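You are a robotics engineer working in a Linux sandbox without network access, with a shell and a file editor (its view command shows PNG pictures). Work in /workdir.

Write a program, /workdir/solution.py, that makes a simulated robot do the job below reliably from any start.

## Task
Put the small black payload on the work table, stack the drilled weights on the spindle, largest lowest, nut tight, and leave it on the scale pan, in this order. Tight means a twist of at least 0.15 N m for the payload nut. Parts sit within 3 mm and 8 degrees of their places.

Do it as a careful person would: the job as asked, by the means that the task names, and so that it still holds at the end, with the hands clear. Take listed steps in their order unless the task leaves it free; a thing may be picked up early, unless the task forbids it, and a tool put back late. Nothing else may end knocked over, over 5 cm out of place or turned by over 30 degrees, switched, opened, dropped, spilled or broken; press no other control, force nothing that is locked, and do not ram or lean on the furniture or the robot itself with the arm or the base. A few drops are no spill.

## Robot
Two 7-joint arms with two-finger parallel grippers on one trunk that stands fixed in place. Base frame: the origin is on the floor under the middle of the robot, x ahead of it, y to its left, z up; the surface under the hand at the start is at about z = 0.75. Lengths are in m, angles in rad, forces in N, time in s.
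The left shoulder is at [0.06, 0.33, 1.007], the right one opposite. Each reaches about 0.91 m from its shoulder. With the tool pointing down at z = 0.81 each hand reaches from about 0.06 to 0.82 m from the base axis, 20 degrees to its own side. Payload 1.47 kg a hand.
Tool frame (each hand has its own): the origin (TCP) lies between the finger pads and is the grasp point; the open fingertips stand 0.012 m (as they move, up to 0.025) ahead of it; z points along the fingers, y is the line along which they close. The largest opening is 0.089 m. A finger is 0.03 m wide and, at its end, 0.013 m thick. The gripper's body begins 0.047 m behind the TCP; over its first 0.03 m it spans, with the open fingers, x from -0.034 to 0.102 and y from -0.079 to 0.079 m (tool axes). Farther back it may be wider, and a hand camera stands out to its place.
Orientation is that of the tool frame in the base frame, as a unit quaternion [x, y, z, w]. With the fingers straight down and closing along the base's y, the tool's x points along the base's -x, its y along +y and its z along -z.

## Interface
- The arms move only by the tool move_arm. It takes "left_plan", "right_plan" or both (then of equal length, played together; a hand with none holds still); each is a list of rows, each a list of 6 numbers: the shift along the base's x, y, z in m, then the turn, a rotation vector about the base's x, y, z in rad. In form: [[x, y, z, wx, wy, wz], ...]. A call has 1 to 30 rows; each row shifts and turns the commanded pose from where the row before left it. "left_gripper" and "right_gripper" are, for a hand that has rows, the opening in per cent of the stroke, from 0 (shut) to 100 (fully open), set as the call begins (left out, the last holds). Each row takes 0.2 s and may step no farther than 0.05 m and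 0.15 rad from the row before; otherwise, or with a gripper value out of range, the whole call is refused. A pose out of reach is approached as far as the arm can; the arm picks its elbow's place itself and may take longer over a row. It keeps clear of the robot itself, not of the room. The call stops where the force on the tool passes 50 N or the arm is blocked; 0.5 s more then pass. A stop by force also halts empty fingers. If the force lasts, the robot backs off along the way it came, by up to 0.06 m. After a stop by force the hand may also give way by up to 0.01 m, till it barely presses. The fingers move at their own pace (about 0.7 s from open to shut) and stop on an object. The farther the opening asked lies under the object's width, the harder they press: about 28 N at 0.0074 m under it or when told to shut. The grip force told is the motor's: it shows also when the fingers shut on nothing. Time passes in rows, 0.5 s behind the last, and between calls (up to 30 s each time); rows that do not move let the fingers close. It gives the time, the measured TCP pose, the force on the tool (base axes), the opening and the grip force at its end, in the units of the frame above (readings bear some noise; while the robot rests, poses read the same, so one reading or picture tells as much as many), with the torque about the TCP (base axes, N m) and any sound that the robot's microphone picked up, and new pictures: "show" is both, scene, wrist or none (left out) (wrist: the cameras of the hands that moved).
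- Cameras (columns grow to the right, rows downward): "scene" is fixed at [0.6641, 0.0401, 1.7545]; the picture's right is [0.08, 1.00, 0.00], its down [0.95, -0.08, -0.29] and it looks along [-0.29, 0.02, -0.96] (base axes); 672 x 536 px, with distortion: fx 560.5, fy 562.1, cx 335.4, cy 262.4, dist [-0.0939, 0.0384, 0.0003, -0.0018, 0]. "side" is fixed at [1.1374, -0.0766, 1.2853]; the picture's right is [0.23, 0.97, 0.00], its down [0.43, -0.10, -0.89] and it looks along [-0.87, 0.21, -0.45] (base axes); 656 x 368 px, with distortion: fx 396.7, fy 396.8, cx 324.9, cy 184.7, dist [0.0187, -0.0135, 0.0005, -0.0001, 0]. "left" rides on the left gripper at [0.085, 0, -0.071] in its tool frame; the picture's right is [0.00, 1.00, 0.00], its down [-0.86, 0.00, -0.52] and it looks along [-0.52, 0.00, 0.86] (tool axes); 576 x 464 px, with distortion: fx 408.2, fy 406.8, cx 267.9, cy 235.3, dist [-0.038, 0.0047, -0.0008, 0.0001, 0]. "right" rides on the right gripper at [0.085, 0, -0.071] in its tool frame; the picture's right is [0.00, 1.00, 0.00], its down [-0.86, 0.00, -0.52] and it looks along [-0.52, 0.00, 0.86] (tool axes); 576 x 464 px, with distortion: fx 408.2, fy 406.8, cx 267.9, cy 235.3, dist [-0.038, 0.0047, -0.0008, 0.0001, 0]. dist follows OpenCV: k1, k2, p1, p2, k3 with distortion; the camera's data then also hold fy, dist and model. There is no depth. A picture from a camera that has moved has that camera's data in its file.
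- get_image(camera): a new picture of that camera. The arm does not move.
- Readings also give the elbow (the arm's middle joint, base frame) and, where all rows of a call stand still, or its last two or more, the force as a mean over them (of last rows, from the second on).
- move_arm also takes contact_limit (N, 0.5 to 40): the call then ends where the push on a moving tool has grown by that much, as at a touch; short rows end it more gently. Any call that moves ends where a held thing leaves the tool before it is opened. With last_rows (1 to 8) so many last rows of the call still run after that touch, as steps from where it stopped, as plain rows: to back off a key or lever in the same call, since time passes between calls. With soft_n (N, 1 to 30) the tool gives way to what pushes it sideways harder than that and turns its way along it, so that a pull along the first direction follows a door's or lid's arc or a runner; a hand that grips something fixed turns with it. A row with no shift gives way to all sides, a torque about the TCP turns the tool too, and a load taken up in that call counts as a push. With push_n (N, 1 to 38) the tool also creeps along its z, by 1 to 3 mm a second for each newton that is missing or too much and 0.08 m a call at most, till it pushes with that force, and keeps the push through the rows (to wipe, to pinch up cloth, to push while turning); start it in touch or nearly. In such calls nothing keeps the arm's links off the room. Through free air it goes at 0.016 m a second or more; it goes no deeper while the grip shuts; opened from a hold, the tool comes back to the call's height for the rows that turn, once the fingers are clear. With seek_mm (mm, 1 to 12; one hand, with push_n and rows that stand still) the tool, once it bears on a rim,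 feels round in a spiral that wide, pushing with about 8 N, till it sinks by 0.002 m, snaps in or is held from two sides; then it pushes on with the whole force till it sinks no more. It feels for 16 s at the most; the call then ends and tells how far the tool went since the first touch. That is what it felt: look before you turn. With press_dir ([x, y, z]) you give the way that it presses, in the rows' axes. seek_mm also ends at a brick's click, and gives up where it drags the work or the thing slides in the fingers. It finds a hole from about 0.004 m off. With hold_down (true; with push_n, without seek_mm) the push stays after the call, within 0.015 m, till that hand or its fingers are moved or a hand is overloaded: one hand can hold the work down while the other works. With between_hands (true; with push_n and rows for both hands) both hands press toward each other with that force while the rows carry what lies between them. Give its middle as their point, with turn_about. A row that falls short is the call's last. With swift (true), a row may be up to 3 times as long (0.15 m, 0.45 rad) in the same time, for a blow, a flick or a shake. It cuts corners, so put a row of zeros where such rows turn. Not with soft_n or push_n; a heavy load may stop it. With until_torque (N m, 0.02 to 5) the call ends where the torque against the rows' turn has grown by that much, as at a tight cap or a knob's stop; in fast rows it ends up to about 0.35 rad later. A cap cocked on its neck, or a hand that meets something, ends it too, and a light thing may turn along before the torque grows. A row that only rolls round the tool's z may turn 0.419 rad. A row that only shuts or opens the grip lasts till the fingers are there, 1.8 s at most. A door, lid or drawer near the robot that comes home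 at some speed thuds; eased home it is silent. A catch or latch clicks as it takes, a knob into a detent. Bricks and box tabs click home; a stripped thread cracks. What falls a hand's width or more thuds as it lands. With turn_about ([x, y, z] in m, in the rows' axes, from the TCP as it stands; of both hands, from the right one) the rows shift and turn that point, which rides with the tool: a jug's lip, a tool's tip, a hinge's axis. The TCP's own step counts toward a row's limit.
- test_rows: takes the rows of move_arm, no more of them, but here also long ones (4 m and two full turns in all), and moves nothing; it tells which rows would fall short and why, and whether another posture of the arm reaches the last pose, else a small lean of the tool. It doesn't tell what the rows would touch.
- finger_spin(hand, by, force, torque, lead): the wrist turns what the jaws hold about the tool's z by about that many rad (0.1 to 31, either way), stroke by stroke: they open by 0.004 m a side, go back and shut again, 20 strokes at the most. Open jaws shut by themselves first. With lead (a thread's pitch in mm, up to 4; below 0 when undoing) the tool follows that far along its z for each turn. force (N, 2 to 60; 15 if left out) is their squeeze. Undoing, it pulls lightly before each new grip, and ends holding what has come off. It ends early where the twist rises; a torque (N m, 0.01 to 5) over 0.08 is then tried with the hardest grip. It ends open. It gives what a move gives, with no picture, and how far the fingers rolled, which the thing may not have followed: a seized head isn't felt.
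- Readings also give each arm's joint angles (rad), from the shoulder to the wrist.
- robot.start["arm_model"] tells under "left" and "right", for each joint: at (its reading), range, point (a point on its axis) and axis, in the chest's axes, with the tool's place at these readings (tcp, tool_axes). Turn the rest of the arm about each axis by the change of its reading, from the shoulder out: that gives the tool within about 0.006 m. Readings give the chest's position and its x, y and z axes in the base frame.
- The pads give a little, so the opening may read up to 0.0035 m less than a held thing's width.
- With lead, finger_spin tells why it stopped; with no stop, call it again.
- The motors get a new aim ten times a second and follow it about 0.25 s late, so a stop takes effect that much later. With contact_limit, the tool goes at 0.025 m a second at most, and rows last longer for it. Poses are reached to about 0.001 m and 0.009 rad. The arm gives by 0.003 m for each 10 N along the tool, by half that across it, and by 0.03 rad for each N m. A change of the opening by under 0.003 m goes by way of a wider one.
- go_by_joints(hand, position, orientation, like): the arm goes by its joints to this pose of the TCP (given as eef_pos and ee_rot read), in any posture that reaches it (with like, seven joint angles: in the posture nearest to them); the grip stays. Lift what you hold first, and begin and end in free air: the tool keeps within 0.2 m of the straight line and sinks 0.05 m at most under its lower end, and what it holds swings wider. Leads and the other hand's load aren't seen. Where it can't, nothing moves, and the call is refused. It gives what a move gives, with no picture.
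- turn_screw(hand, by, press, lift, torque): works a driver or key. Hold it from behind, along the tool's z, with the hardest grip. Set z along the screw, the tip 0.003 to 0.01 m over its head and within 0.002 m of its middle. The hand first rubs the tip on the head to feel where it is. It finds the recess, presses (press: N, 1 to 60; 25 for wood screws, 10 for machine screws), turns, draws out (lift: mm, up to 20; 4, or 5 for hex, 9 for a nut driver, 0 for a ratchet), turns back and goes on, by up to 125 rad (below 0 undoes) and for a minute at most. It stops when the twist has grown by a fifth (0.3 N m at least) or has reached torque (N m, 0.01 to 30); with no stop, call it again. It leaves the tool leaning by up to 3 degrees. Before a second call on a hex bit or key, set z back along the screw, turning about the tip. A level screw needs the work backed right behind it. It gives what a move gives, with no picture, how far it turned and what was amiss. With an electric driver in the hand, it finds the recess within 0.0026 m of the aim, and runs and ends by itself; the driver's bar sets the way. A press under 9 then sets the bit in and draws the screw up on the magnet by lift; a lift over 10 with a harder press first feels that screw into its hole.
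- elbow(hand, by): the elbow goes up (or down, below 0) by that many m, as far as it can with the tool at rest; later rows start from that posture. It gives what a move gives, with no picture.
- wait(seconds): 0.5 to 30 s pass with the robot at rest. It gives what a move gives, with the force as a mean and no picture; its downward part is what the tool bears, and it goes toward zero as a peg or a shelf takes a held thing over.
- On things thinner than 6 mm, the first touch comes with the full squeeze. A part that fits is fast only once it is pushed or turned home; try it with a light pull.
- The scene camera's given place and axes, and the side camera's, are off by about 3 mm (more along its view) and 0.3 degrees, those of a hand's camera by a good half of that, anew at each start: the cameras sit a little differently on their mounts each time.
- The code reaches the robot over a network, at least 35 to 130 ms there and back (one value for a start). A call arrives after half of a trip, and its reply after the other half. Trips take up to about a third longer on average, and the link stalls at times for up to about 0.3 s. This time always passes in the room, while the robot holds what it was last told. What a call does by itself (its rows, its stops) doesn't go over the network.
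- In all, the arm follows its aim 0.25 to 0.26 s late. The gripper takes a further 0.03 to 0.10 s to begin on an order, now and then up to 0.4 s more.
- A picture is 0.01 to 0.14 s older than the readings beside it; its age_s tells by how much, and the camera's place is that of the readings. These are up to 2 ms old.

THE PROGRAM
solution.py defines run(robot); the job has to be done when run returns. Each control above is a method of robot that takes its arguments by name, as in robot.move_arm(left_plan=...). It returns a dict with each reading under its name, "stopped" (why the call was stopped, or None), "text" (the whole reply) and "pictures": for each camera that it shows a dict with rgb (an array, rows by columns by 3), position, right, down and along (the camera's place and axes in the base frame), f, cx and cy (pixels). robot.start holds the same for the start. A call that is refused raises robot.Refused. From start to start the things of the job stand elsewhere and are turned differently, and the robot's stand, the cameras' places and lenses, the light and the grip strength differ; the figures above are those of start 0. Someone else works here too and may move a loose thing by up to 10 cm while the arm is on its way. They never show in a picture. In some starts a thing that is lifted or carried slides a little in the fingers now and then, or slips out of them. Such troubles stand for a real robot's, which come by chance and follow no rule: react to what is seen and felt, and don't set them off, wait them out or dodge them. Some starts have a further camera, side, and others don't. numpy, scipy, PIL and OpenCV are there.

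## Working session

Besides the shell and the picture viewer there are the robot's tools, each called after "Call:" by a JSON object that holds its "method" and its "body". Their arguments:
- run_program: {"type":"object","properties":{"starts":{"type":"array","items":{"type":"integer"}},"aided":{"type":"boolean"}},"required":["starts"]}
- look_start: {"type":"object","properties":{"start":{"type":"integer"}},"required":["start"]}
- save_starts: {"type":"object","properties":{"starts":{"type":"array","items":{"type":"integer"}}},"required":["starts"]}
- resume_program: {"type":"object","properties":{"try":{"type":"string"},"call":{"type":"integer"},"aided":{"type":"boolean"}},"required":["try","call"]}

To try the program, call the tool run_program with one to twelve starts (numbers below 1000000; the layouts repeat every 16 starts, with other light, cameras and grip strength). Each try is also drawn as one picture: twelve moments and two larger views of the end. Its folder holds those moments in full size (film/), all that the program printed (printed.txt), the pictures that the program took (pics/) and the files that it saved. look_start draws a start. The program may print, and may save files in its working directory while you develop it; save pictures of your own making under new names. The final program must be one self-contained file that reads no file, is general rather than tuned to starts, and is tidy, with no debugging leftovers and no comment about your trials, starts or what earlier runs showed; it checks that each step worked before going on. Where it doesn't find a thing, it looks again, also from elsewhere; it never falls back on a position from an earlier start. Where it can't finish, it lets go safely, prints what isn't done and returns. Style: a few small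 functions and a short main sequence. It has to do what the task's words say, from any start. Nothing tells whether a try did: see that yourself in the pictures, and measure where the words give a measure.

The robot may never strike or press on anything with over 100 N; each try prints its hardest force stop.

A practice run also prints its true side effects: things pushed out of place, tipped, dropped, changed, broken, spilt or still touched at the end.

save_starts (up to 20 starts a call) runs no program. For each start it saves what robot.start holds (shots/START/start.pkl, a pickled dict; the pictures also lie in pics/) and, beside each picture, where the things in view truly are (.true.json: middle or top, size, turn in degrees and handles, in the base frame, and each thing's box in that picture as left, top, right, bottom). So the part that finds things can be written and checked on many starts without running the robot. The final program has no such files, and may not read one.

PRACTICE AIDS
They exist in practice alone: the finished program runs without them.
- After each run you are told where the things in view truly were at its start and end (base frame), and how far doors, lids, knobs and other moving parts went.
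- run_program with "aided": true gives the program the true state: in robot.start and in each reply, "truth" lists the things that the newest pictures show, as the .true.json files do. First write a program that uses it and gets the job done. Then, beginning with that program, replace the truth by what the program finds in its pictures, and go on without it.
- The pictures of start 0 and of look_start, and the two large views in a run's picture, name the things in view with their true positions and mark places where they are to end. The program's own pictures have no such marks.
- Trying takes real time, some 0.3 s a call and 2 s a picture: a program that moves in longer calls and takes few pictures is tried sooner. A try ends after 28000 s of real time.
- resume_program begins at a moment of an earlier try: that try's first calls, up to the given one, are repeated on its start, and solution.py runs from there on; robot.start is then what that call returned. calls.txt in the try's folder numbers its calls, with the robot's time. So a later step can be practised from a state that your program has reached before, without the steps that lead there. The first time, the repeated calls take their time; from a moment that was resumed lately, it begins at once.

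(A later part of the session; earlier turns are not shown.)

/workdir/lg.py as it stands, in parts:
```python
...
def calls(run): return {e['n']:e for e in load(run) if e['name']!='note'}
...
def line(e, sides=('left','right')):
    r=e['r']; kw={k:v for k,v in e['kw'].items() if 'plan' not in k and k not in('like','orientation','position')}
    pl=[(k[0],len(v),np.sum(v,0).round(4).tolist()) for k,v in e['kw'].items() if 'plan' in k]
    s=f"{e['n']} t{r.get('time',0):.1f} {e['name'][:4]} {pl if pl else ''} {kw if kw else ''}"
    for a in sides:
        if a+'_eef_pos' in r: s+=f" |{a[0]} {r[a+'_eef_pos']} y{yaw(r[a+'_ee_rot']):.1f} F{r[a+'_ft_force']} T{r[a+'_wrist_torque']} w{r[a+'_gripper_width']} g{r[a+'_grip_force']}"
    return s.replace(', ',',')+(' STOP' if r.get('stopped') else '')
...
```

```bash
cd /workdir && cat src/vision.py
```

```text
def unit(angle):
    return np.stack([np.cos(angle), np.sin(angle), np.zeros_like(angle)], -1)


def apart(a, b):
    return np.linalg.norm((a - b)[..., :2], axis=-1)


def plane(xs, ys, z):
    return np.stack(np.broadcast_arrays(xs[:, None], ys[None, :], z), -1)


class View:
    """A picture with its camera, and its colours measured against the table's wood."""

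    def __init__(self, picture, mount_error=np.zeros(6)):
        self.lens = picture
        self.correct(mount_error)
        rgb = cv2.GaussianBlur(picture["rgb"].astype(np.float32), (0, 0), 0.7) + 6
        light = rgb.mean(2)
        red, yellow = np.log(rgb[..., 0] / rgb[..., 1]), np.log(rgb[..., 1] / rgb[..., 2])
        woody = (red > 0.12) & (red < 0.55) & (yellow > 0.2) & (yellow < 0.75) & (light > 70)
        red0, yellow0, light0 = [np.median(c[woody]) if woody.any() else usual
                                 for c, usual in ((red, 0.3), (yellow, 0.4), (light, 150))]
        shade = light / np.float32(light0)
        red, yellow = red - np.float32(red0), yellow - np.float32(yellow0)
        brass = np.clip((yellow - red) / 0.6, 0, 1)
        steel = np.clip(-(red + yellow) / np.float32(red0 + yellow0), 0, 1) * np.minimum(shade / 0.4, 1)
        glare = ndimage.binary_dilation((steel > 0.8) & (shade > 1.1))
        bore = ndimage.binary_dilation(ndimage.binary_fill_holes(glare) & ~glare & (brass > 0.5), iterations=4)
        brass[glare & ndimage.binary_propagation(bore, mask=glare)] = 1
        self.layers = {
            "light": shade,
            "bright": np.log(shade),
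            "dark": -np.log(shade),
            "iron": 1 - np.minimum(shade / 0.8, 1),
            "brass": ndimage.grey_closing(brass, 5),
            "steel": steel,
            "wood": np.float32((abs(red) < 0.18) & (abs(yellow) < 0.16) & (shade > 0.68)),
        }

    def correct(self, mount_error):
        axes = np.array([self.lens[k] for k in ("right", "down", "along")]).T
        self.eye = self.lens["position"] + axes @ mount_error[:3]
        self.axes = axes @ Rotation.from_rotvec(mount_error[3:]).as_matrix()
        return self

    def project(self, points):
        local = (points - self.eye) @ self.axes
        depth = np.maximum(local[..., 2], 1e-6)
        x, y = np.clip(local[..., 0] / depth, -1.2, 1.2), np.clip(local[..., 1] / depth, -1.2, 1.2)
        k1, k2, p1, p2, k3 = self.lens["dist"]
        r2 = x * x + y * y
        gain = 1 + r2 * (k1 + r2 * (k2 + r2 * k3))
        u = x * gain + 2 * p1 * x * y + p2 * (r2 + 2 * x * x)
        v = y * gain + 2 * p2 * x * y + p1 * (r2 + 2 * y * y)
        return self.lens["f"] * u + self.lens["cx"], self.lens["fy"] * v + self.lens["cy"]

    def sample(self, layer, points):
        u, v = self.project(points)
        return ndimage.map_coordinates(self.layers[layer], [v, u], order=1)

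    def pixel_size(self, point):
        return np.linalg.norm(point - self.eye) / self.lens["f"]


def outline(view, part, foot, yaw):
    """Points of a standing part's silhouette, and their outward directions."""
    if part.hexagon:
        out = unit(np.repeat(yaw + np.radians(np.arange(30, 390, 60)), 12))
        shape = out + np.tile(np.linspace(-0.45, 0.45, 12), 6)[:, None] * np.cross(UP, out)
    else:
        shape = out = unit(np.radians(np.arange(0, 360, 5.0)))
    top = foot + part.radius * shape + part.height * UP
    low = foot + part.low_radius * shape + part.low * UP
    side_shows = (np.cross(np.cross(UP, out), top - low) * (view.eye - top)).sum(1) > 0
    return np.where(side_shows[:, None], low, top), out


def edge_offsets(view, layer, points, out, reach):
    """How far outward of each point the layer falls most steeply, and by how much."""
    step = view.pixel_size(points[0]) / 2
    offsets = np.arange(-int(reach / step) - 3, int(reach / step) + 4) * step
    profile = view.sample(layer, points[:, None] + offsets[:, None] * out[:, None])
    fall = profile[:, :-4] - profile[:, 4:]
    best, rows = fall[:, 1:-1].argmax(1) + 1, np.arange(len(fall))
    before, peak, after = (fall[rows, best + k] for k in (-1, 0, 1))
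    vertex = np.clip((before - after) / np.minimum(before - 2 * peak + after, -1e-9) / 2, -1, 1)
    return offsets[best + 2] + vertex * step, peak


def fit_edges(view, layer, model, foot, yaw, reach, faint):
    """Move a model onto the picture's edges. Gives the pose, the share that fits, and the misfit in size."""
    foot, size = np.array(foot, float), max(view.pixel_size(foot), 0.0004)
    for span in (reach, reach / 2, reach / 4, 0):
        points, out = model(foot, yaw)
        found, strength = edge_offsets(view, layer, points, out, max(span, 2.5 * size))
        design = np.c_[out[:, :2], np.cross(points - foot, out)[:, 2], np.ones(len(out))]
        trust = weight = np.clip(strength / faint - 1, 0, 1)
        for slack in np.geomspace(max(span, 2 * size), size, 5):
            normal = design.T @ (design * weight[:, None]) + np.diag([0.1, 0.1, 1e-5, 3])
            change = np.linalg.solve(normal, design.T @ (found * weight))
            weight = trust * np.exp(-((found - design @ change) / slack) ** 2)
        foot[:2] += change[:2]
        yaw += change[2]
    return Sighting(foot, yaw, weight.mean(), change[3])


def ring(radius, height, foot, yaw):
    out = unit(np.radians(np.arange(0, 360, 10.0)))
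    return foot + radius * out + height * UP, out


def ring_light(view, foot, radius, height):
    return view.sample("light", ring(radius, height, foot, 0)[0])


def patches(view, layer, radius, level, height):
    """Feet of the things that show a round patch of that layer, the likeliest first."""
    points = plane(np.arange(*AREA[0], 0.002), np.arange(*AREA[1], 0.002), level + height)
    cells = np.arange(-int(900 * radius), int(900 * radius) + 1) * 0.002 / radius
    r = np.hypot(cells[:, None], cells[None, :])
    inner, outer = r < 0.9, (r > 1.3) & (r < 1.8)
    response = cv2.filter2D(view.sample(layer, points), -1, inner / inner.sum() - outer / outer.sum())
    steep = apart(points, view.eye) < view.eye[2] - level
    peaks = (response > 0.15) & (response == ndimage.maximum_filter(response, 11)) & steep
    return points[peaks][np.argsort(-response[peaks])][:12] - height * UP


def fit_outline(view, part, foot, reach):
    fits = [fit_edges(view, part.colour, partial(outline, view, part), foot, yaw, reach, 0.08)
            for yaw in np.radians([0, 20, 40] if part.hexagon else [0])]
    return max(fits, key=lambda seen: seen.score)


def find_payload(view, part, level):
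    """The payload shows as a bright screw head in the middle of a black hexagon."""
    for foot in patches(view, "bright", SCREW_RADIUS, level, part.top):
        head = fit_edges(view, "bright", partial(ring, SCREW_RADIUS, part.top), foot, 0, 0.003, 0.1)
        inside, *around = (ring_light(view, head.foot, r, part.top) for r in (0.003, 0.009, 0.012, 0.015))
        if head.score > 0.6 and abs(head.misfit) < 0.001 and np.median(inside) > 1.5 * np.percentile(around, 95):
            body = fit_outline(view, part, head.foot, 0.003)
            if body.score > 0.2:
                yield head._replace(yaw=body.yaw, score=head.score + body.score / 2)


def find_upright(view, part, level):
    """Weights and nut are told by outline, size and hole, the spindle by its bare grey disc."""
    for foot in patches(view, part.colour, part.radius, level, 0.7 * part.height + 0.3 * part.low):
        seen = fit_outline(view, part, foot, max(0.006, part.radius / 4))
        middle, around = (np.median(ring_light(view, seen.foot, r, part.height - 0.001)) for r in (0.0015, 0.0065))
        if part is BIG_WEIGHT:
            likely = seen.score > 0.25 and abs(seen.misfit) < 0.004
        else:
            marked = around > 0.36 if part is SPINDLE else part in STACKS or middle < 0.8 * around
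            likely = marked and seen.score > 0.45 and abs(seen.misfit) < 0.0012
        if likely:
            yield seen


def corners(part, lean):
    """The corners of a part that leans over toward +x by that angle, from the table under its base's middle."""
    count = 6 if part.hexagon else 24
    out = unit((2 * np.arange(count) + 1) * np.pi / count) / np.cos(np.pi / count)
    rings = [(part.low_radius, part.low), (part.radius, part.height)] + THIRD_RINGS.get(part, [])
    points = Rotation.from_euler("y", lean).apply(np.concatenate([r * out + h * UP for r, h in rings]))
    return points - points[:, 2].min() * UP


def silhouette(view, shape, foot, yaw):
    """Points round the silhouette of a convex shape, and their outward directions."""
    rays = foot + shape @ cv2.Rodrigues(yaw * UP)[0].T - view.eye
    flat = view.eye + rays * rays[:, 2].mean() / rays[:, 2:]
    rim = flat[ConvexHull(flat[:, :2]).vertices]
    sides = np.roll(rim, -1, 0) - rim
    lengths = np.linalg.norm(sides, axis=1)
    along = (np.arange(72) + 0.5) / 72 * lengths.sum()
    side = np.searchsorted(lengths.cumsum(), along)
    ahead = sides[side] / lengths[side, None]
    return rim[side] + ahead * (along - (lengths.cumsum() - lengths)[side])[:, None], np.cross(ahead, UP)


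def find_fallen(view, part, level):
    """The part on its side, with its top toward the yaw, or a hexagonal one upside down."""
    on_side = np.pi / 2 - np.arctan2(part.radius - part.low_radius, part.height - part.low)
    for lean, yaws in [(on_side, np.radians(range(0, 360, 30)))] + [(np.pi, np.radians([0, 20, 40]))] * part.hexagon:
        shape = corners(part, lean)
        ahead, _, up = shape.mean(0)
        for middle in patches(view, part.colour, part.radius, level, up):
            model = partial(silhouette, view, shape)
            fits = [fit_edges(view, part.colour, model, middle - ahead * unit(yaw), yaw, 0.008, 0.08) for yaw in yaws]
            seen = max(fits, key=lambda seen: seen.score)
            if seen.score > (0.5 if part is PAYLOAD else SURE) and abs(seen.misfit) < 0.001:
                yield seen._replace(lean=lean)


def find_toppled(view, part, level):
    """The bolted stack on its side shows as a steel band, a dark cone and the brass nut in a row."""
    shifts, yaws = np.arange(-7, 8) * 0.002, np.radians(np.arange(0, 360, 5.0))
    axes = 0.001 * Rotation.from_rotvec(yaws[:, None] * UP).as_matrix()
    for middle in patches(view, "iron", LARGE.radius, level, 0.025):
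        feet = middle + plane(shifts, shifts, 0).reshape(-1, 1, 3) - 0.018 * unit(yaws)
        scores = np.prod([np.mean([view.sample(layer, feet + axes @ (along, side * aside, up))
                                   for along, aside, up in marks for side in (-1, 1)], 0)
                          for layer, marks in TOPPLED_MARKS.items()], 0)
        best = np.unravel_index(scores.argmax(), scores.shape)
        if scores[best] > 0.2:
            yield Sighting(feet[best], yaws[best[1]], scores[best], 0, np.radians(104))


def find(views, part, levels=(TABLE,), allowed=lambda seen: seen.score > SURE, fallen=False):
    """The best sighting of the part at one of those levels, or None. Sharp views count for more."""
    finders = [find_payload if part is PAYLOAD else find_upright]
    finders += [find_toppled if part is DROPPED_STACK else find_fallen] * fallen
    found = [(seen.score - 100 * view.pixel_size(seen.foot), seen) for view in views for level in levels
             for finder in finders for seen in finder(view, part, level) if allowed(seen)]
    return max(found, key=lambda pair: pair[0])[1] if found else None


def fit_hole(view, part, foot, reach):
    hole = partial(ring, HOLE_RADIUS, part.top)
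    seen = fit_edges(view, "dark", hole, foot, 0, reach, 0.04)
    return seen.foot if seen.score > 0.4 and abs(seen.misfit) < 0.0007 else None


def rod_outline(view, lowest, foot, yaw):
    """The sides and the far end of the rod, where it stands out of the stack."""
    away = np.arctan2(*(foot - view.eye)[1::-1])
    out = unit(away + np.radians(np.r_[[-90.0] * 10, np.linspace(-60, 60, 12), [90] * 10]))
    sides = np.linspace(lowest + 0.005, ROD_TIP - 0.002, 10)
    heights = np.r_[sides, [ROD_TIP - 0.0017] * 12, sides] - foot[2]
    return foot + ROD_RADIUS * out + heights[:, None] * UP, out


def fit_rod(view, foot, seat):
    """The foot of the rod itself, where it can be made out over a stack as high as `seat`."""
    seen = fit_edges(view, "light", partial(rod_outline, view, seat), foot, 0, 0.002, 0.05)
    return seen.foot if seen.score > 0.5 and abs(seen.misfit) < 0.0008 and apart(seen.foot, foot) < 0.002 else foot


def convex(mask):
    rim = cv2.convexHull(cv2.findNonZero(np.uint8(mask)))
    return cv2.fillConvexPoly(np.zeros(mask.shape, np.uint8), rim, 1) > 0


class Table:
    """The table from above: the work area round the job's things, and how high all else is taken to stand."""

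    STEP = 0.004

    def __init__(self, views, payload, parts):
        self.points = plane(np.arange(*AREA[0], self.STEP), np.arange(*AREA[1], self.STEP), TABLE)
        wood = np.any([ndimage.binary_opening(view.sample("wood", self.points) > 0.9, np.ones((4, 4)))
                       for view in views], 0)
        top = convex(wood)
        self.left_edge = self.points[top][:, 1].max()
        self.scale = self.scale_outline(wood, payload)
        own = np.any([self.near(seen.foot, part.radius + 0.015) for part, seen in parts.items()], 0)
        clutter = ndimage.binary_opening(top & ~wood & ~own & (self.distance(self.scale) > 0.05), np.ones((4, 4)))
        self.inside = np.minimum(-self.distance(np.pad(top[1:-1, 1:-1], 1)),
                                 WORK_MARGIN - self.distance(convex(own | self.scale)))
        big = find(views, BIG_WEIGHT, [PAN], lambda seen: self.on_scale(seen.foot))
        tall = clutter & (self.inside < -0.05) | (self.points[..., 1] > self.left_edge)
        self.levels = [(CLUTTER_TOP, self.distance(clutter)),
                       (TALL_TOP, self.distance(tall)),
                       (PAN, self.distance(self.scale)),
                       (PAN + BIG_WEIGHT.height, self.distance(self.near(big.foot, 0.065) if big else self.scale))]

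    def scale_outline(self, wood, payload):
        """The rectangle of the scale's size, under the payload, that hides the table best."""
        def within(points, yaw, margin):
            sides = unit(yaw + np.array([0, np.pi / 2]))
            return (abs(points @ sides.T) < SCALE_SIZE / 2 + margin).all(-1)

        cells = np.arange(-55, 56) * self.STEP
        fits = []
        for yaw in np.radians(np.arange(-90, 90, 2.0)):
            inner, outer = (within(plane(cells, cells, 0), yaw, margin) for margin in (0, 0.015))
            match = cv2.filter2D(np.float32(wood), -1, np.float32(outer) - 3 * inner, borderType=0)
            match[~within(self.points - payload, yaw, -0.02)] = -np.inf
            fits.append((match.max(), yaw, match.argmax()))
        _, yaw, middle = max(fits)
        return within(self.points - self.points.reshape(-1, 3)[middle], yaw, 0.002)

    def distance(self, mask):
        return (ndimage.distance_transform_edt(~mask) - ndimage.distance_transform_edt(mask)) * self.STEP

    def cell(self, points):
        index = np.round((points - self.points[0, 0])[..., :2] / self.STEP).astype(int)
        return tuple(np.clip(index[..., k], 0, self.points.shape[k] - 1) for k in (0, 1))

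    def near(self, point, radius):
        return apart(self.points, point) < radius

    def block(self, point):
        self.levels.append((point[2] + 0.01, self.distance(self.near(point, 0.03))))

    def on_scale(self, point):
        return self.scale[self.cell(point)]
```

```bash
cd /workdir && ls; ls tries 2>/dev/null | tail -8; cat lg.py; cat tr.sh; cat src/dev.py; cat src/scen_drop.py
```

```text
base.py
build.sh
cal.py
clean.py
cmd_.py
data.py
drops.py
ed.py
exp1.py
held.py
holes.py
kin.py
lg.py
mont.py
off.py
pics
runs
shots
solution.py
src
src_v1
src_v2
src_v3
src_v4
start0
t1.py
t_a.py
t_arm.py
t_col.py
t_cov.py
t_dbg.py
t_dbg2.py
t_fall.py
t_find.py
t_fit.py
t_gl.py
t_inv.py
t_map.py
t_par.py
t_pay.py
t_res.py
t_route.py
t_slips.py
t_sv.py
t_sweep.py
t_taper.py
t_taper2.py
t_thr.py
t_top.py
t_top2.py
t_turn.py
tr.sh
truth.py
viz
import pickle, numpy as np, cv2, sys
np.set_printoptions(suppress=True, linewidth=200, precision=4)
from scipy.spatial.transform import Rotation
def load(run):
    L = pickle.load(open(f'runs/{run}/log.pkl','rb'))
    return L
def calls(run): return {e['n']:e for e in load(run) if e['name']!='note'}
def pic(e, cam=None):
    p = dict(e['pics'][cam or list(e['pics'])[0]]); p['rgb']=cv2.imdecode(p['rgb'],1); return p
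def yaw(q):
    R=Rotation.from_quat(q).as_matrix(); return np.degrees(np.arctan2(-R[0,1],R[1,1]))%360
def line(e, sides=('left','right')):
    r=e['r']; kw={k:v for k,v in e['kw'].items() if 'plan' not in k and k not in('like','orientation','position')}
    pl=[(k[0],len(v),np.sum(v,0).round(4).tolist()) for k,v in e['kw'].items() if 'plan' in k]
    s=f"{e['n']} t{r.get('time',0):.1f} {e['name'][:4]} {pl if pl else ''} {kw if kw else ''}"
    for a in sides:
        if a+'_eef_pos' in r: s+=f" |{a[0]} {r[a+'_eef_pos']} y{yaw(r[a+'_ee_rot']):.1f} F{r[a+'_ft_force']} T{r[a+'_wrist_torque']} w{r[a+'_gripper_width']} g{r[a+'_grip_force']}"
    return s.replace(', ',',')+(' STOP' if r.get('stopped') else '')
if __name__=='__main__':
    C=calls(sys.argv[1]); a,b=int(sys.argv[2]),int(sys.argv[3]); sides={'l':('left',),'r':('right',),'b':('left','right')}[sys.argv[4]]
    for n in range(a,b+1):
        if n in C: print(line(C[n],sides))
#!/bin/sh
# tr.sh RUN [from] [count]
sed 's/name: [a-z ]*,//; s/size: [^]]*],//; s/,foot_top_z: [^]]*]//; s/TROUBLE/!!/' runs/$1/trace.txt | tail -n +${2:-2} | head -${3:-70} | grep -v "free_hands $" | cut -c1-150


# ---------------- dev harness ----------------
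import pickle, time, traceback
_LOG = []; _TRUTH = {}; _TXT = []
_NAMES = {'large weight': 'large drilled weight', 'medium weight': 'medium drilled weight', 'small weight': 'small drilled weight', 'nut': 'payload nut', 'spindle': 'payload spindle', 'payload': 'small black payload', 'stack': 'payload spindle', 'bolted stack': 'payload spindle', 'dropped stack': 'payload spindle'}
def _say(*a):
    _TXT.append(' '.join(str(x) for x in a))
class _Spy:
    def __init__(s, robot): s._r = robot; s.start = robot.start; s.Refused = robot.Refused; s.n = 0; s.t = 0
    def __getattr__(s, name):
        def f(**kw):
            s.n += 1
            try: r = getattr(s._r, name)(**kw)
            except s._r.Refused as e:
                _say('REFUSED', name, e); raise
            s.t = r.get('time', s.t)
            t = r.get('truth'); t = t.get('things', t) if isinstance(t, dict) else t
            if t and r.get('pictures'): _TRUTH.update({x['name']: x for x in t})
            keep = {k: v for k, v in r.items() if k not in ('pictures', 'truth')}
            _LOG.append(dict(n=s.n, name=name, kw=kw, r=keep, pics=r.get('pictures'), truth={x['name']: x for x in t or []} if r.get('pictures') else None))
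            odd = [k for k in r if 'leant' in k or 'reach' in k or 'sound' in k or 'heard' in k]
            if odd or (r.get('stopped') and 'contact_limit' not in kw): _say('  !', s.n, name, r.get('stopped'), [(k, r[k]) for k in odd])
            return r
        return f
def _wrap(name, show):
    g = globals(); f = g[name]
    def w(*a, **k):
        try: out = f(*a, **k)
        except Trouble as e:
            _say(f'{_SPY.n} t{_SPY.t:.0f} {name} TROUBLE {e}'); raise
        try: _say(f'{_SPY.n} t{_SPY.t:.0f} {name}', show(out, *a, **k))
        except Exception as e: _say(name, 'showfail', repr(e))
        return out
    g[name] = w
def _mm(v): return np.round(np.array(v) * 1000, 1).tolist()
def _err(part, foot):
    t = _TRUTH.get(_NAMES.get(part.name))
    return (_mm(foot[:2] - t['centre'][:2]), _mm(foot[2] - t['foot_top_z'][0]), t['tilt']) if t else ''
def _note(kind, **k): _LOG.append(dict(name='note', kind=kind, n=_SPY.n, **k))
def _s_look(o, b):
    _note('table', table=dict(vars(b.table)), places={p.name: tuple(s) for p, s in b.places.items()})
    return {p.name[:3]: (s.foot[:2].round(3).tolist(), round(float(s.score), 2)) for p, s in b.places.items()}, 'edge', round(b.table.left_edge, 3)
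def _s_approach(o, b, part):
    arm, p = o
    room = b.room(p.position + hand_outline(arm.opening(part)) @ orientation(p).T, part).min()
    return part.name[:3], arm.side[0], p.position.round(3), 'yaw', round(np.degrees(p.yaw) % 360), 'tilt', round(np.degrees(p.tilt)), 'room', _mm(room), _err(part, b.places[part].foot), 'lean', round(np.degrees(b.places[part].lean)), round(b.places[part].score, 2)
def _s_hold(o, b, arm, part, tilt):
    _note('pick', part=part.name, side=arm.side, mount=arm.mount_error, foot=arm.held_foot(), tilt=tilt, cam=arm.mount)
    return part.name[:3], _mm(arm.held.offset), _err(part, arm.held_foot())
def _s_rod(tip, b, arm, pose, base):
    off = _LAST['off']; rod = tip + orientation(pose) @ off; foot = arm.position + arm.rotation @ off
    _note('rod', part=arm.held.part.name, side=arm.side, mount=arm.mount_error, foot=foot, rod=rod, tilt=pose.tilt, cam=arm.mount, hexagon=b.places[base].foot)
    return _err(SPINDLE, rod)[:1], 'hex', _mm((rod - b.places[base].foot)[:2]), 'slid', _mm(off - arm.held.offset), _err(arm.held.part, foot)
_LAST = {}
_sh = sight_hold
def sight_hold(arm, view):
    _LAST['off'] = _sh(arm, view); return _LAST['off']
_wrap('look_around', _s_look); _wrap('approach', _s_approach); _wrap('take_hold', _s_hold); _wrap('sight_rod', _s_rod)
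_wrap('put_on_table', lambda o, b, arm, m: arm.position.round(3))
_wrap('calibrate', lambda o, b, arm: (arm.side, _mm(arm.mount_error), _err(SPINDLE, b.places[SPINDLE].foot)[:1]))
_wrap('enters', lambda o, arm, tip, depth: (bool(o), _mm(arm.position - tip), _mm(depth)))
_wrap('reach_nut', lambda o, b, st: _err(SPINDLE, b.places[st].foot))
_wrap('turn_over', lambda o, b, arm, part, pose: (part in b.places and round(b.places[part].lean, 1), _TRUTH[_NAMES[part.name]]))
_wrap('twist', lambda o, arm: round(o, 3))
for _n in ('slip_on', 'turn_nut', 'tighten', 'leave_on_pan', 'free_hands', 'clear_pan'): _wrap(_n, lambda o, *a, **k: '')
_sk = Bench.skim
def _skim(b, arm, goal):
    p = arm.position; _sk(b, arm, goal); _say('   skim', round(1000 * apart(p, arm.position)), 'lift', round(1000 * (arm.position - p)[2]), 'left', round(1000 * apart(goal.position, arm.position)))
Bench.skim = _skim
_ro = Bench.routes
def _routes(b, arm, goal, lowest):
    t0 = time.process_time()
    for r in _ro(b, arm, goal, lowest):
        _say('   route', [p.position[:2].round(2).tolist() for p in r[1:]], 'foot z', round(r[0].position[2] - arm.position[2] + arm.held_foot()[2], 3), 'cpu', round(time.process_time() - t0, 1)); yield r
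Bench.routes = _routes
_run = run
def run(robot):
    global _SPY
    _SPY = _Spy(robot); t0 = time.process_time()
    try: _run(_SPY)
    except Exception: print(traceback.format_exc()[-900:])
    _say('cpu', round(time.process_time() - t0))
    open('trace.txt', 'w').write('\n'.join(_TXT).replace('np.float64', '').replace('array', '').replace("'", '').replace(', ', ',') + '\n')
    for e in _LOG:
        for p in (e.get('pics') or {}).values(): p['rgb'] = cv2.imencode('.png', p['rgb'])[1]
    pickle.dump(_LOG, open('log.pkl', 'wb'))


_ti = tighten; _done = []
def tighten(bench):
    arm = bench.left
    if STACK in bench.places: turn_nut(bench)
    while not _done:
        lift_stack(bench)
        pose = first(bench.table_poses(arm, lambda feet: bench.free_room(feet).clip(max=0.06)), 'x')
        bench.carry(arm, pose, TABLE + 0.16)
        arm.fingers(0.06); arm.rows(count=5)
        arm.rise(1.0); arm.look()
        _say('DROP', _TRUTH['payload spindle'])
        if _TRUTH['payload spindle']['tilt'] > 20: _done.append(1)
    _ti(bench)
```

```bash
cd /workdir && ls runs | tail -8; ls runs/031_start22; grep -n "" runs/031_start22/trace.txt | sed -n 30,70p | cut -c1-170; python3 lg.py 031_start22 208 228 l | cut -c1-260
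```

```text
029_start29
030_start19
030_start24
030_start25
031_start19
031_start22
031_start25
031_start28
calls.txt
film
film.png
log.pkl
pics
printed.txt
solution.py
trace.txt
30:111 t243 take_hold (med,[-5.0,0.1,29.1],([0.3,0.4],0.0,0))
31:   skim 0 lift 0 left 360
32:   route [[0.64,-0.06],[0.32,0.01]] foot z 0.85 cpu 0.8
33:117 t253 sight_rod (([0.6,0.0],),hex,[-0.1,0.4],slid,[-0.1,0.0,0.0],([0.6,0.5],0.3,0))
34:120 t260 enters (True,[0.2,0.3,-39.7],40.0)
35:122 t262 slip_on 
36:125 t266 approach (sma,l,([ 0.3  ,-0.064, 0.778]),yaw,72,tilt,0,room,17.9,([-0.1,0.1],0.0,0),lean,0,(0.95))
37:129 t276 take_hold (sma,[0.2,-0.1,28.2],([-0.1,-0.0],0.0,0))
38:   skim 0 lift 0 left 78
39:   route [[0.32,0.01]] foot z 0.85 cpu 0.0
40:134 t282 sight_rod (([0.1,-0.4],),hex,[-0.1,0.3],slid,[0.0,0.0,0.0],([-0.0,0.1],0.4,0))
41:137 t288 enters (True,[-0.5,0.1,-22.5],23.0)
42:139 t290 slip_on 
43:142 t296 approach (nut,l,([ 0.556,-0.055, 0.778]),yaw,80,tilt,0,room,28.0,([-0.7,1.1],0.0,0),lean,0,(0.86))
44:146 t307 take_hold (nut,[-0.2,0.1,28.4],([-0.1,0.6],0.0,0))
45:   skim 93 lift 44 left 153
46:   route [[0.32,-0.02],[0.32,0.01]] foot z 0.85 cpu 0.2
47:153 t318 sight_rod (([0.2,-0.5],),hex,[-0.1,0.2],slid,[-0.0,0.0,0.0],([0.2,0.3],0.0,0))
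48:155 t322 enters (True,[-0.2,-0.3,-3.4],10.0)
49:157 t325 slip_on 
50:163 t338 reach_nut ([0.0,-1.0],0.0,0)
51:211 t430 turn_nut 
52:218 t440 reach_nut ([-0.6,0.7],0.0,0)
53:219 t441 take_hold (bol,[1.2,0.0,86.5],([-0.6,0.7],0.0,0))
54:  ! 221 move_arm stopped in row 1 (left hand): the held thing left the tool; the commanded pose is now the measured one []
55:221 t443 put_on_table TROUBLE the nut slipped out of the fingers
56:221 t443 free_hands TROUBLE the nut slipped out of the fingers
57:223 t445 free_hands 
58:229 t455 reach_nut ([0.7,0.3],0.0,0)
59:277 t548 turn_nut 
60:284 t558 reach_nut ([-0.2,-0.1],0.0,0)
61:285 t559 take_hold (bol,[-1.5,0.3,87.1],([-0.2,-0.1],0.0,0))
62:   skim 0 lift 0 left 3
63:   route [[0.33,0.01]] foot z 0.91 cpu 0.0
64:  ! 290 move_arm None [(heard,thud)]
65:DROP {name: payload spindle,centre: [0.333,0.015,0.772],size: [0.044,0.044,0.07],yaw: -143.0,tilt: 103,foot_top_z: [0.739,0.804]}
66:424 t823 approach TROUBLE the nut is not where it was seen
67:424 t823 slip_on TROUBLE the nut is not where it was seen
68:424 t823 tighten TROUBLE the nut is not where it was seen
69:425 t829 free_hands 
70:425 t829 reach_nut TROUBLE a place is out of the left arms reach
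208 t424.2 move [('l',1,[0.0,0.0,0.0,0.0,0.0,0.0])] {'left_gripper': 47.01912260967379} |l [0.3223,0.0081,0.8364] y334.3 F[0.5,-0.5,-0.6] T[0.01,0.0,0.01] w0.0412 g0.0
209 t424.9 move [('l',1,[0.0,0.0,0.0,0.0,0.0,0.0])]  |l [0.3223,0.0081,0.8364] y334.3 F[-0.1,0.3,0.3] T[0.02,-0.01,0.01] w0.0412 g0.0
210 t428.3 move [('l',14,[0.0,0.0,0.0,0.0,0.0,5.4105])]  |l [0.3193,0.0097,0.831] y284.5 F[-0.2,0.4,0.1] T[0.0,-0.01,-0.01] w0.0412 g0.0
211 t429.5 go_b  {'hand': 'left'} |l [0.3199,0.01,0.8376] y284.2 F[-0.2,-0.3,0.2] T[0.02,-0.03,-0.01] w0.0412 g0.0
212 t430.9 move [('l',4,[0.0,0.0,0.1021,0.0,0.0,0.0])]  |l [0.3198,0.0097,0.9387] y284.2 F[0.4,-0.1,-0.2] T[0.0,-0.03,0.0] w0.0412 g0.1
213 t432.1 go_b  {'hand': 'left'} |l [0.3197,0.0094,0.94] y284.2 F[-0.1,-0.2,0.0] T[-0.02,-0.01,-0.01] w0.0412 g0.1
214 t432.8 move [('l',1,[0.0,0.0,0.0,0.0,0.0,0.0])] {'left_gripper': 47.01912260967379} |l [0.3197,0.0095,0.9402] y284.2 F[0.6,0.2,0.0] T[0.05,-0.01,-0.01] w0.0412 g0.0
215 t433.6 move [('l',1,[0.0,0.0,0.0,0.0,0.0,0.0])] {'show': 'wrist'} |l [0.3198,0.0095,0.9401] y284.2 F[0.4,-0.1,-0.7] T[-0.01,0.01,0.0] w0.0412 g0.1
216 t434.7 go_b  {'hand': 'left'} |l [0.3237,0.0134,0.9402] y284.2 F[0.1,-1.1,0.7] T[-0.01,-0.02,0.0] w0.0412 g0.0
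217 t435.4 move [('l',1,[0.0,0.0,0.0,0.0,0.0,0.0])]  |l [0.3235,0.0132,0.9401] y284.2 F[0.3,-0.3,-0.8] T[0.0,0.03,-0.02] w0.0412 g0.0
218 t440.2 move [('l',21,[0.0,0.0,-0.1021,0.0,0.0,0.0])] {'contact_limit': 5} |l [0.3239,0.0126,0.8363] y284.2 F[-0.1,-0.3,0.0] T[0.03,0.01,0.03] w0.0412 g0.0
219 t441.2 move [('l',1,[0.0,0.0,0.0,0.0,0.0,0.0])] {'left_gripper': 0.0} |l [0.3239,0.0126,0.8365] y284.2 F[0.0,-0.1,-0.5] T[-0.01,0.0,0.02] w0.026 g28.0
220 t442.1 move [('l',1,[0.0,0.0,0.0186,0.0,0.0,0.0])]  |l [0.3238,0.0119,0.8583] y284.2 F[0.7,0.2,0.6] T[0.04,-0.01,0.0] w0.0189 g2.5
221 t443.2 move [('l',1,[0.0,0.0,0.015,0.0,0.0,0.0])]  |l [0.3234,0.013,0.8568] y284.2 F[-0.6,-0.6,0.8] T[0.02,0.01,-0.03] w0.0 g15.4 STOP
222 t444.2 move [('l',1,[0.0,0.0,0.0,0.0,0.0,0.0])] {'left_gripper': 10.12373453318335} |l [0.3232,0.0131,0.8554] y284.2 F[0.3,0.7,-0.5] T[-0.08,0.01,0.01] w0.0079 g0.0
223 t445.4 move [('l',3,[0.0,0.0,0.0832,0.0,0.0,0.0])]  |l [0.3203,0.013,0.9382] y284.2 F[0.4,0.3,-0.1] T[0.0,-0.01,0.02] w0.0079 g0.0
224 t446.3 go_b  {'hand': 'left'} |l [0.3232,0.0141,0.9399] y284.7 F[0.7,0.6,0.2] T[-0.05,0.01,0.02] w0.0079 g0.0
225 t447.4 move [('l',1,[0.0,0.0,0.0,0.0,0.0,0.0])] {'left_gripper': 47.01912260967379} |l [0.3232,0.014,0.9399] y284.7 F[-0.9,0.4,0.0] T[0.0,-0.03,0.01] w0.0422 g0.1
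226 t448.2 move [('l',1,[0.0,0.0,0.0,0.0,0.0,0.0])] {'show': 'wrist'} |l [0.3232,0.014,0.9399] y284.7 F[1.0,-0.1,1.7] T[-0.03,0.0,0.04] w0.0422 g0.1
227 t449.7 go_b  {'hand': 'left'} |l [0.3245,0.0174,0.94] y284.7 F[0.2,0.1,-0.2] T[0.0,-0.01,-0.02] w0.0422 g0.0
228 t450.4 move [('l',1,[0.0,0.0,0.0,0.0,0.0,0.0])]  |l [0.3246,0.0174,0.94] y284.7 F[-0.4,-0.1,0.8] T[-0.04,-0.04,-0.01] w0.0422 g0.0
```

```bash
cd /workdir && python3 - <<'E'
from lg import *
C=calls('031_start22')
for n in (286,287,288,289,290,291):
    print(line(C[n],('left',))[:230]); 
print([k for k in C[291]['r']]); print(C[291]['r']['text'][:900])
E
grep -n "DROP" runs/031_start19/trace.txt | cut -c1-150; awk '/DROP/{f=1} f' runs/031_start19/trace.txt | sed 's/name: [a-z ]*,//; s/size: [^]]*],//; s/,foot_top_z: [^]]*]//; s/TROUBLE/!!/' | cut -c1-150 | tail -32 | head -24
```

```text
286 t560.3 move [('l',1,[0.0,0.0,0.0192,0.0,0.0,0.0])]  |l [0.327,0.0148,0.8556] y285.3 F[-0.6,0.2,-5.3] T[0.02,0.01,0.04] w0.026 g27.1
287 t561.3 move [('l',1,[0.0,0.0,0.0,0.0,0.0,0.0])] {'contact_limit': 8} |l [0.3272,0.0147,0.8556] y285.3 F[0.6,0.3,-4.6] T[-0.01,-0.01,0.0] w0.026 g27.1
288 t562.9 move [('l',5,[0.0,0.0,0.14,0.0,0.0,0.0])]  |l [0.3298,0.016,0.9947] y285.2 F[0.0,0.0,-4.9] T[0.01,0.01,-0.01] w0.026 g27.9
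289 t569.5 go_b  {'hand': 'left'} |l [0.3278,0.0116,0.9404] y345.5 F[0.8,0.1,-5.7] T[-0.04,-0.02,0.0] w0.026 g28.2
290 t570.7 move [('l',1,[0.0,0.0,0.0,0.0,0.0,0.0])] {'left_gripper': 67.49156355455568} |l [0.3281,0.0124,0.9402] y345.2 F[0.6,0.6,-0.3] T[0.01,0.02,0.02] w0.0598 g0.0
291 t572.3 move [('l',5,[0.0,0.0,0.0,0.0,0.0,0.0])]  |l [0.328,0.0124,0.9401] y345.2 F[0.1,0.5,0.1] T[0.01,0.01,-0.01] w0.0598 g0.1
['stopped', 'text', 'time', 'left_eef_pos', 'left_ee_rot', 'left_ft_force', 'left_mean force', 'left_wrist_torque', 'left_gripper_width', 'left_grip_force', 'left_joint angles', 'left_elbow', 'right_eef_pos', 'right_ee_rot', 'right_ft_force', 'right_mean force', 'right_wrist_torque', 'right_gripper_width', 'right_grip_force', 'right_joint angles', 'right_elbow', "left joints allow a turn about the tool's z of", 'chest position', 'chest axes']
time: 572.3
left_eef_pos: [0.328, 0.0124, 0.9401]
left_ee_rot: [0.129, 0.992, 0.0, -0.001]
left_ft_force: [0.1, 0.5, 0.1]
left_mean force: [-0.1, -0.21, 0.26]
left_wrist_torque: [0.01, 0.01, -0.01]
left_gripper_width: 0.0598
left_grip_force: 0.1
left_joint angles: [0.852, -0.147, 0.017, 2.281, 0.003, 1.009, -2.534]
left_elbow: [0.0665, 0.3224, 1.3043]
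right_eef_pos: [0.3501, -0.4497, 1.2001]
right_ee_rot: [0.97, -0.191, 0.147, 0.029]
right_ft_force: [0.3, 0.3, 0.3]
right_mean force: [-0.16, -0.11, 0.2]
right_wrist_torque: [0.01, 0.04, 0.0]
right_gripper_width: 0.0219
right_grip_force: 0.0
right_joint angles: [-0.365, -0.705, -0.016, 2.059, -0.012, 1.485, 0.01]
right_elbow: [-0.079, -0.2785, 1.2648]
left joints allow a turn about the tool's z of: [0.524, -5.585]
chest position: [0.0, -0.0001, 1.0069]
chest axes: [[1.0, 0.0, 0.0], [0.0, 1.0, 0.0], [0.0, 0.0, 1.0]]
56:DROP {name: payload spindle,centre: [0.418,-0.005,0.785],size: [0.044,0.044,0.07],yaw: -19.0,tilt: 0,foot_top_z: [0.75,0.82]}
63:DROP {name: payload spindle,centre: [0.418,-0.005,0.785],size: [0.044,0.044,0.07],yaw: 31.0,tilt: 0,foot_top_z: [0.75,0.82]}
70:DROP {name: payload spindle,centre: [0.366,-0.045,0.771],size: [0.044,0.044,0.07],yaw: 124.0,tilt: 103,foot_top_z: [0.733,0.809]}
283 t571 approach (dro,l,([ 0.418,-0.005, 0.776]),yaw,180,tilt,0,room,12.0,([0.1,0.2],0.0,0),lean,0,(0.91))
289 t584 reach_nut ([-0.8,0.3],0.0,0)
290 t585 take_hold (bol,[0.6,-0.3,87.9],([-0.8,0.3],0.0,0))
   skim 0 lift 0 left 1
   route [[0.42,-0.0]] foot z 0.91 cpu 0.0
  ! 295 move_arm None [(heard,thud)]
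DROP {centre: [0.366,-0.045,0.771],yaw: 124.0,tilt: 103}
312 t631 approach (dro,l,([ 0.381,-0.042, 0.779]),yaw,205,tilt,-16,room,-32.0,([22.3,6.6],17.0,103),lean,104,np.float32(0.41))
315 t641 turn_over !! the hand touched something on its way to the dropped stack
315 t641 tighten !! the hand touched something on its way to the dropped stack
317 t644 free_hands 
320 t650 approach (dro,l,([ 0.373,-0.041, 0.776]),yaw,25,tilt,0,room,-28.0,([20.3,10.6],17.0,103),lean,104,np.float32(0.29))
323 t660 turn_over !! the hand touched something on its way to the dropped stack
323 t660 tighten !! the hand touched something on its way to the dropped stack
325 t663 free_hands 
328 t666 approach (dro,l,([ 0.375,-0.041, 0.776]),yaw,25,tilt,0,room,-28.0,([22.3,10.6],17.0,103),lean,104,np.float32(0.29))
331 t676 turn_over !! the hand touched something on its way to the dropped stack
331 t676 tighten !! the hand touched something on its way to the dropped stack
333 t678 free_hands 
336 t681 approach (dro,l,([ 0.373,-0.041, 0.776]),yaw,25,tilt,0,room,-28.0,([20.3,10.6],17.0,103),lean,104,np.float32(0.29))
339 t692 turn_over !! the hand touched something on its way to the dropped stack
339 t692 tighten !! the hand touched something on its way to the dropped stack
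341 t694 free_hands 
344 t700 approach (dro,l,([ 0.381,-0.042, 0.779]),yaw,205,tilt,-16,room,-32.0,([22.3,6.6],17.0,103),lean,104,np.float32(0.41))
```

```bash
cd /workdir && awk '/DROP/{f=1} f' runs/031_start25/trace.txt | sed 's/name: [a-z ]*,//; s/size: [^]]*],//; s/,foot_top_z: [^]]*]//; s/TROUBLE/!!/' | grep -v "skim\|free_hands $" | cut -c1-150 | head -60
```

```text
DROP {centre: [0.314,0.024,0.771],yaw: 120.0,tilt: 99}
258 t523 approach (dro,l,([0.301,0.022,0.779]),yaw,10,tilt,-16,room,76.0,([-21.7,-3.1],14.0,99),lean,104,np.float32(0.27))
262 t535 take_hold (dro,[16.0,0.0,24.4],([-21.7,-3.1],14.0,99))
   route [[0.29,0.02]] foot z 0.81 cpu 0.0
271 t550 turn_over ((1.8),{centre: [0.304,0.02,0.771],yaw: 119.0,tilt: 99})
274 t553 approach (dro,l,([0.291,0.02 ,0.779]),yaw,10,tilt,-16,room,73.0,([-21.7,-1.1],14.0,99),lean,104,np.float32(0.28))
278 t564 take_hold (dro,[16.2,0.6,24.8],([-21.7,-1.1],14.0,99))
   route [[0.29,0.02]] foot z 0.81 cpu 0.0
287 t582 turn_over ((1.8),{centre: [0.303,0.022,0.771],yaw: 117.0,tilt: 99})
290 t585 approach (dro,l,([0.291,0.023,0.779]),yaw,5,tilt,-16,room,77.7,([-20.9,0.4],14.0,99),lean,104,np.float32(0.28))
294 t597 take_hold (dro,[15.2,0.0,24.9],([-20.9,0.4],14.0,99))
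   route [[0.29,0.02]] foot z 0.81 cpu 0.0
303 t616 turn_over ((1.8),{centre: [0.305,0.022,0.771],yaw: 121.0,tilt: 99})
306 t620 approach (dro,l,([0.291,0.02 ,0.779]),yaw,15,tilt,-16,room,72.1,([-22.4,-4.7],14.0,99),lean,104,np.float32(0.34))
310 t631 take_hold (dro,[16.2,0.9,24.5],([-22.4,-4.7],14.0,99))
   route [[0.29,0.02]] foot z 0.81 cpu 0.0
319 t648 turn_over ((1.8),{centre: [0.307,0.02,0.771],yaw: 115.0,tilt: 99})
322 t651 approach (dro,l,([0.293,0.016,0.779]),yaw,10,tilt,-16,room,68.5,([-22.7,-5.1],14.0,99),lean,104,np.float32(0.28))
326 t662 take_hold (dro,[16.0,0.6,24.5],([-22.7,-5.1],14.0,99))
   route [[0.29,0.02]] foot z 0.81 cpu 0.0
335 t679 turn_over ((1.8),{centre: [0.306,0.02,0.771],yaw: 112.0,tilt: 99})
338 t682 approach (dro,l,([0.293,0.016,0.779]),yaw,10,tilt,-16,room,68.5,([-21.7,-5.1],14.0,99),lean,104,np.float32(0.27))
342 t693 take_hold (dro,[15.6,-0.3,25.1],([-21.7,-5.1],14.0,99))
   route [[0.29,0.02]] foot z 0.81 cpu 0.0
351 t714 turn_over ((1.8),{centre: [0.307,0.018,0.771],yaw: 109.0,tilt: 99})
351 t714 tighten !! the dropped stack will not stand upright
355 t722 approach (dro,l,([0.303,0.02 ,0.779]),yaw,180,tilt,-16,room,23.3,([-25.0,2.0],14.0,99),lean,104,np.float32(0.38))
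359 t734 take_hold (dro,[-13.0,0.9,33.3],([-25.0,2.0],14.0,99))
   route [[0.34,0.02]] foot z 0.81 cpu 0.0
379 t759 turn_over (False,{centre: [0.395,-0.01,0.771],yaw: -149.0,tilt: 101})
407 t831 approach (dro,l,([ 0.39 ,-0.006, 0.776]),yaw,135,tilt,0,room,24.3,([-15.7,14.7],15.0,101),lean,104,np.float32(0.45))
411 t843 take_hold (dro,[-15.1,0.1,26.0],([-15.7,14.7],15.0,101))
   route [[0.4,-0.01]] foot z 0.81 cpu 0.0
421 t857 turn_over ((1.8),{centre: [0.408,-0.019,0.771],yaw: -150.0,tilt: 101})
424 t861 approach (dro,l,([ 0.402,-0.014, 0.776]),yaw,140,tilt,0,room,29.1,([-17.8,14.6],15.0,101),lean,104,np.float32(0.45))
428 t873 take_hold (dro,[-15.6,0.4,24.8],([-17.8,14.6],15.0,101))
   route [[0.41,-0.02]] foot z 0.81 cpu 0.0
437 t885 turn_over ((1.8),{centre: [0.417,-0.028,0.771],yaw: -150.0,tilt: 101})
440 t890 approach (dro,l,([ 0.412,-0.022, 0.776]),yaw,140,tilt,0,room,34.2,([-16.8,15.6],15.0,101),lean,104,np.float32(0.45))
444 t902 take_hold (dro,[-14.9,0.2,25.1],([-16.8,15.6],15.0,101))
   route [[0.42,-0.03]] foot z 0.81 cpu 0.0
453 t914 turn_over ((1.8),{centre: [0.426,-0.037,0.771],yaw: -150.0,tilt: 101})
456 t918 approach (dro,l,([ 0.422,-0.032, 0.776]),yaw,140,tilt,0,room,36.0,([-15.8,14.6],15.0,101),lean,104,np.float32(0.47))
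460 t930 take_hold (dro,[-15.6,0.2,25.2],([-15.8,14.6],15.0,101))
   route [[0.44,-0.05]] foot z 0.81 cpu 0.0
470 t942 turn_over ((1.8),{centre: [0.442,-0.051,0.771],yaw: -150.0,tilt: 101})
473 t946 approach (dro,l,([ 0.438,-0.046, 0.776]),yaw,140,tilt,0,room,20.0,([-15.8,14.6],15.0,101),lean,104,np.float32(0.47))
477 t958 take_hold (dro,[-14.4,-0.1,25.2],([-15.8,14.6],15.0,101))
   route [[0.45,-0.05]] foot z 0.81 cpu 0.0
487 t970 turn_over ((1.8),{centre: [0.455,-0.059,0.771],yaw: -150.0,tilt: 101})
487 t970 tighten !! the dropped stack will not stand upright
491 t975 approach (dro,l,([ 0.45 ,-0.054, 0.776]),yaw,140,tilt,0,room,12.0,([-16.8,14.6],15.0,101),lean,104,np.float32(0.46))
495 t988 take_hold (dro,[-15.2,-0.3,25.7],([-16.8,14.6],15.0,101))
   route [[0.46,-0.05]] foot z 0.81 cpu 0.0
504 t999 turn_over ((1.8),{centre: [0.469,-0.046,0.771],yaw: -90.0,tilt: 101})
507 t1004 approach (dro,l,([ 0.46 ,-0.047, 0.779]),yaw,200,tilt,-16,room,11.3,([-23.9,-6.2],15.0,101),lean,104,np.float32(0.31))
511 t1016 take_hold (dro,[-7.6,-0.6,31.2],([-23.9,-6.2],15.0,101))
   route [[0.37,0.01]] foot z 0.81 cpu 0.0
530 t1042 turn_over (0.0,{centre: [0.361,0.018,0.785],yaw: -75.0,tilt: 0})
533 t1047 approach (dro,l,([0.361,0.017,0.776]),yaw,140,tilt,0,room,17.9,([0.3,-0.7],0.0,0),lean,0,(0.68))
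```

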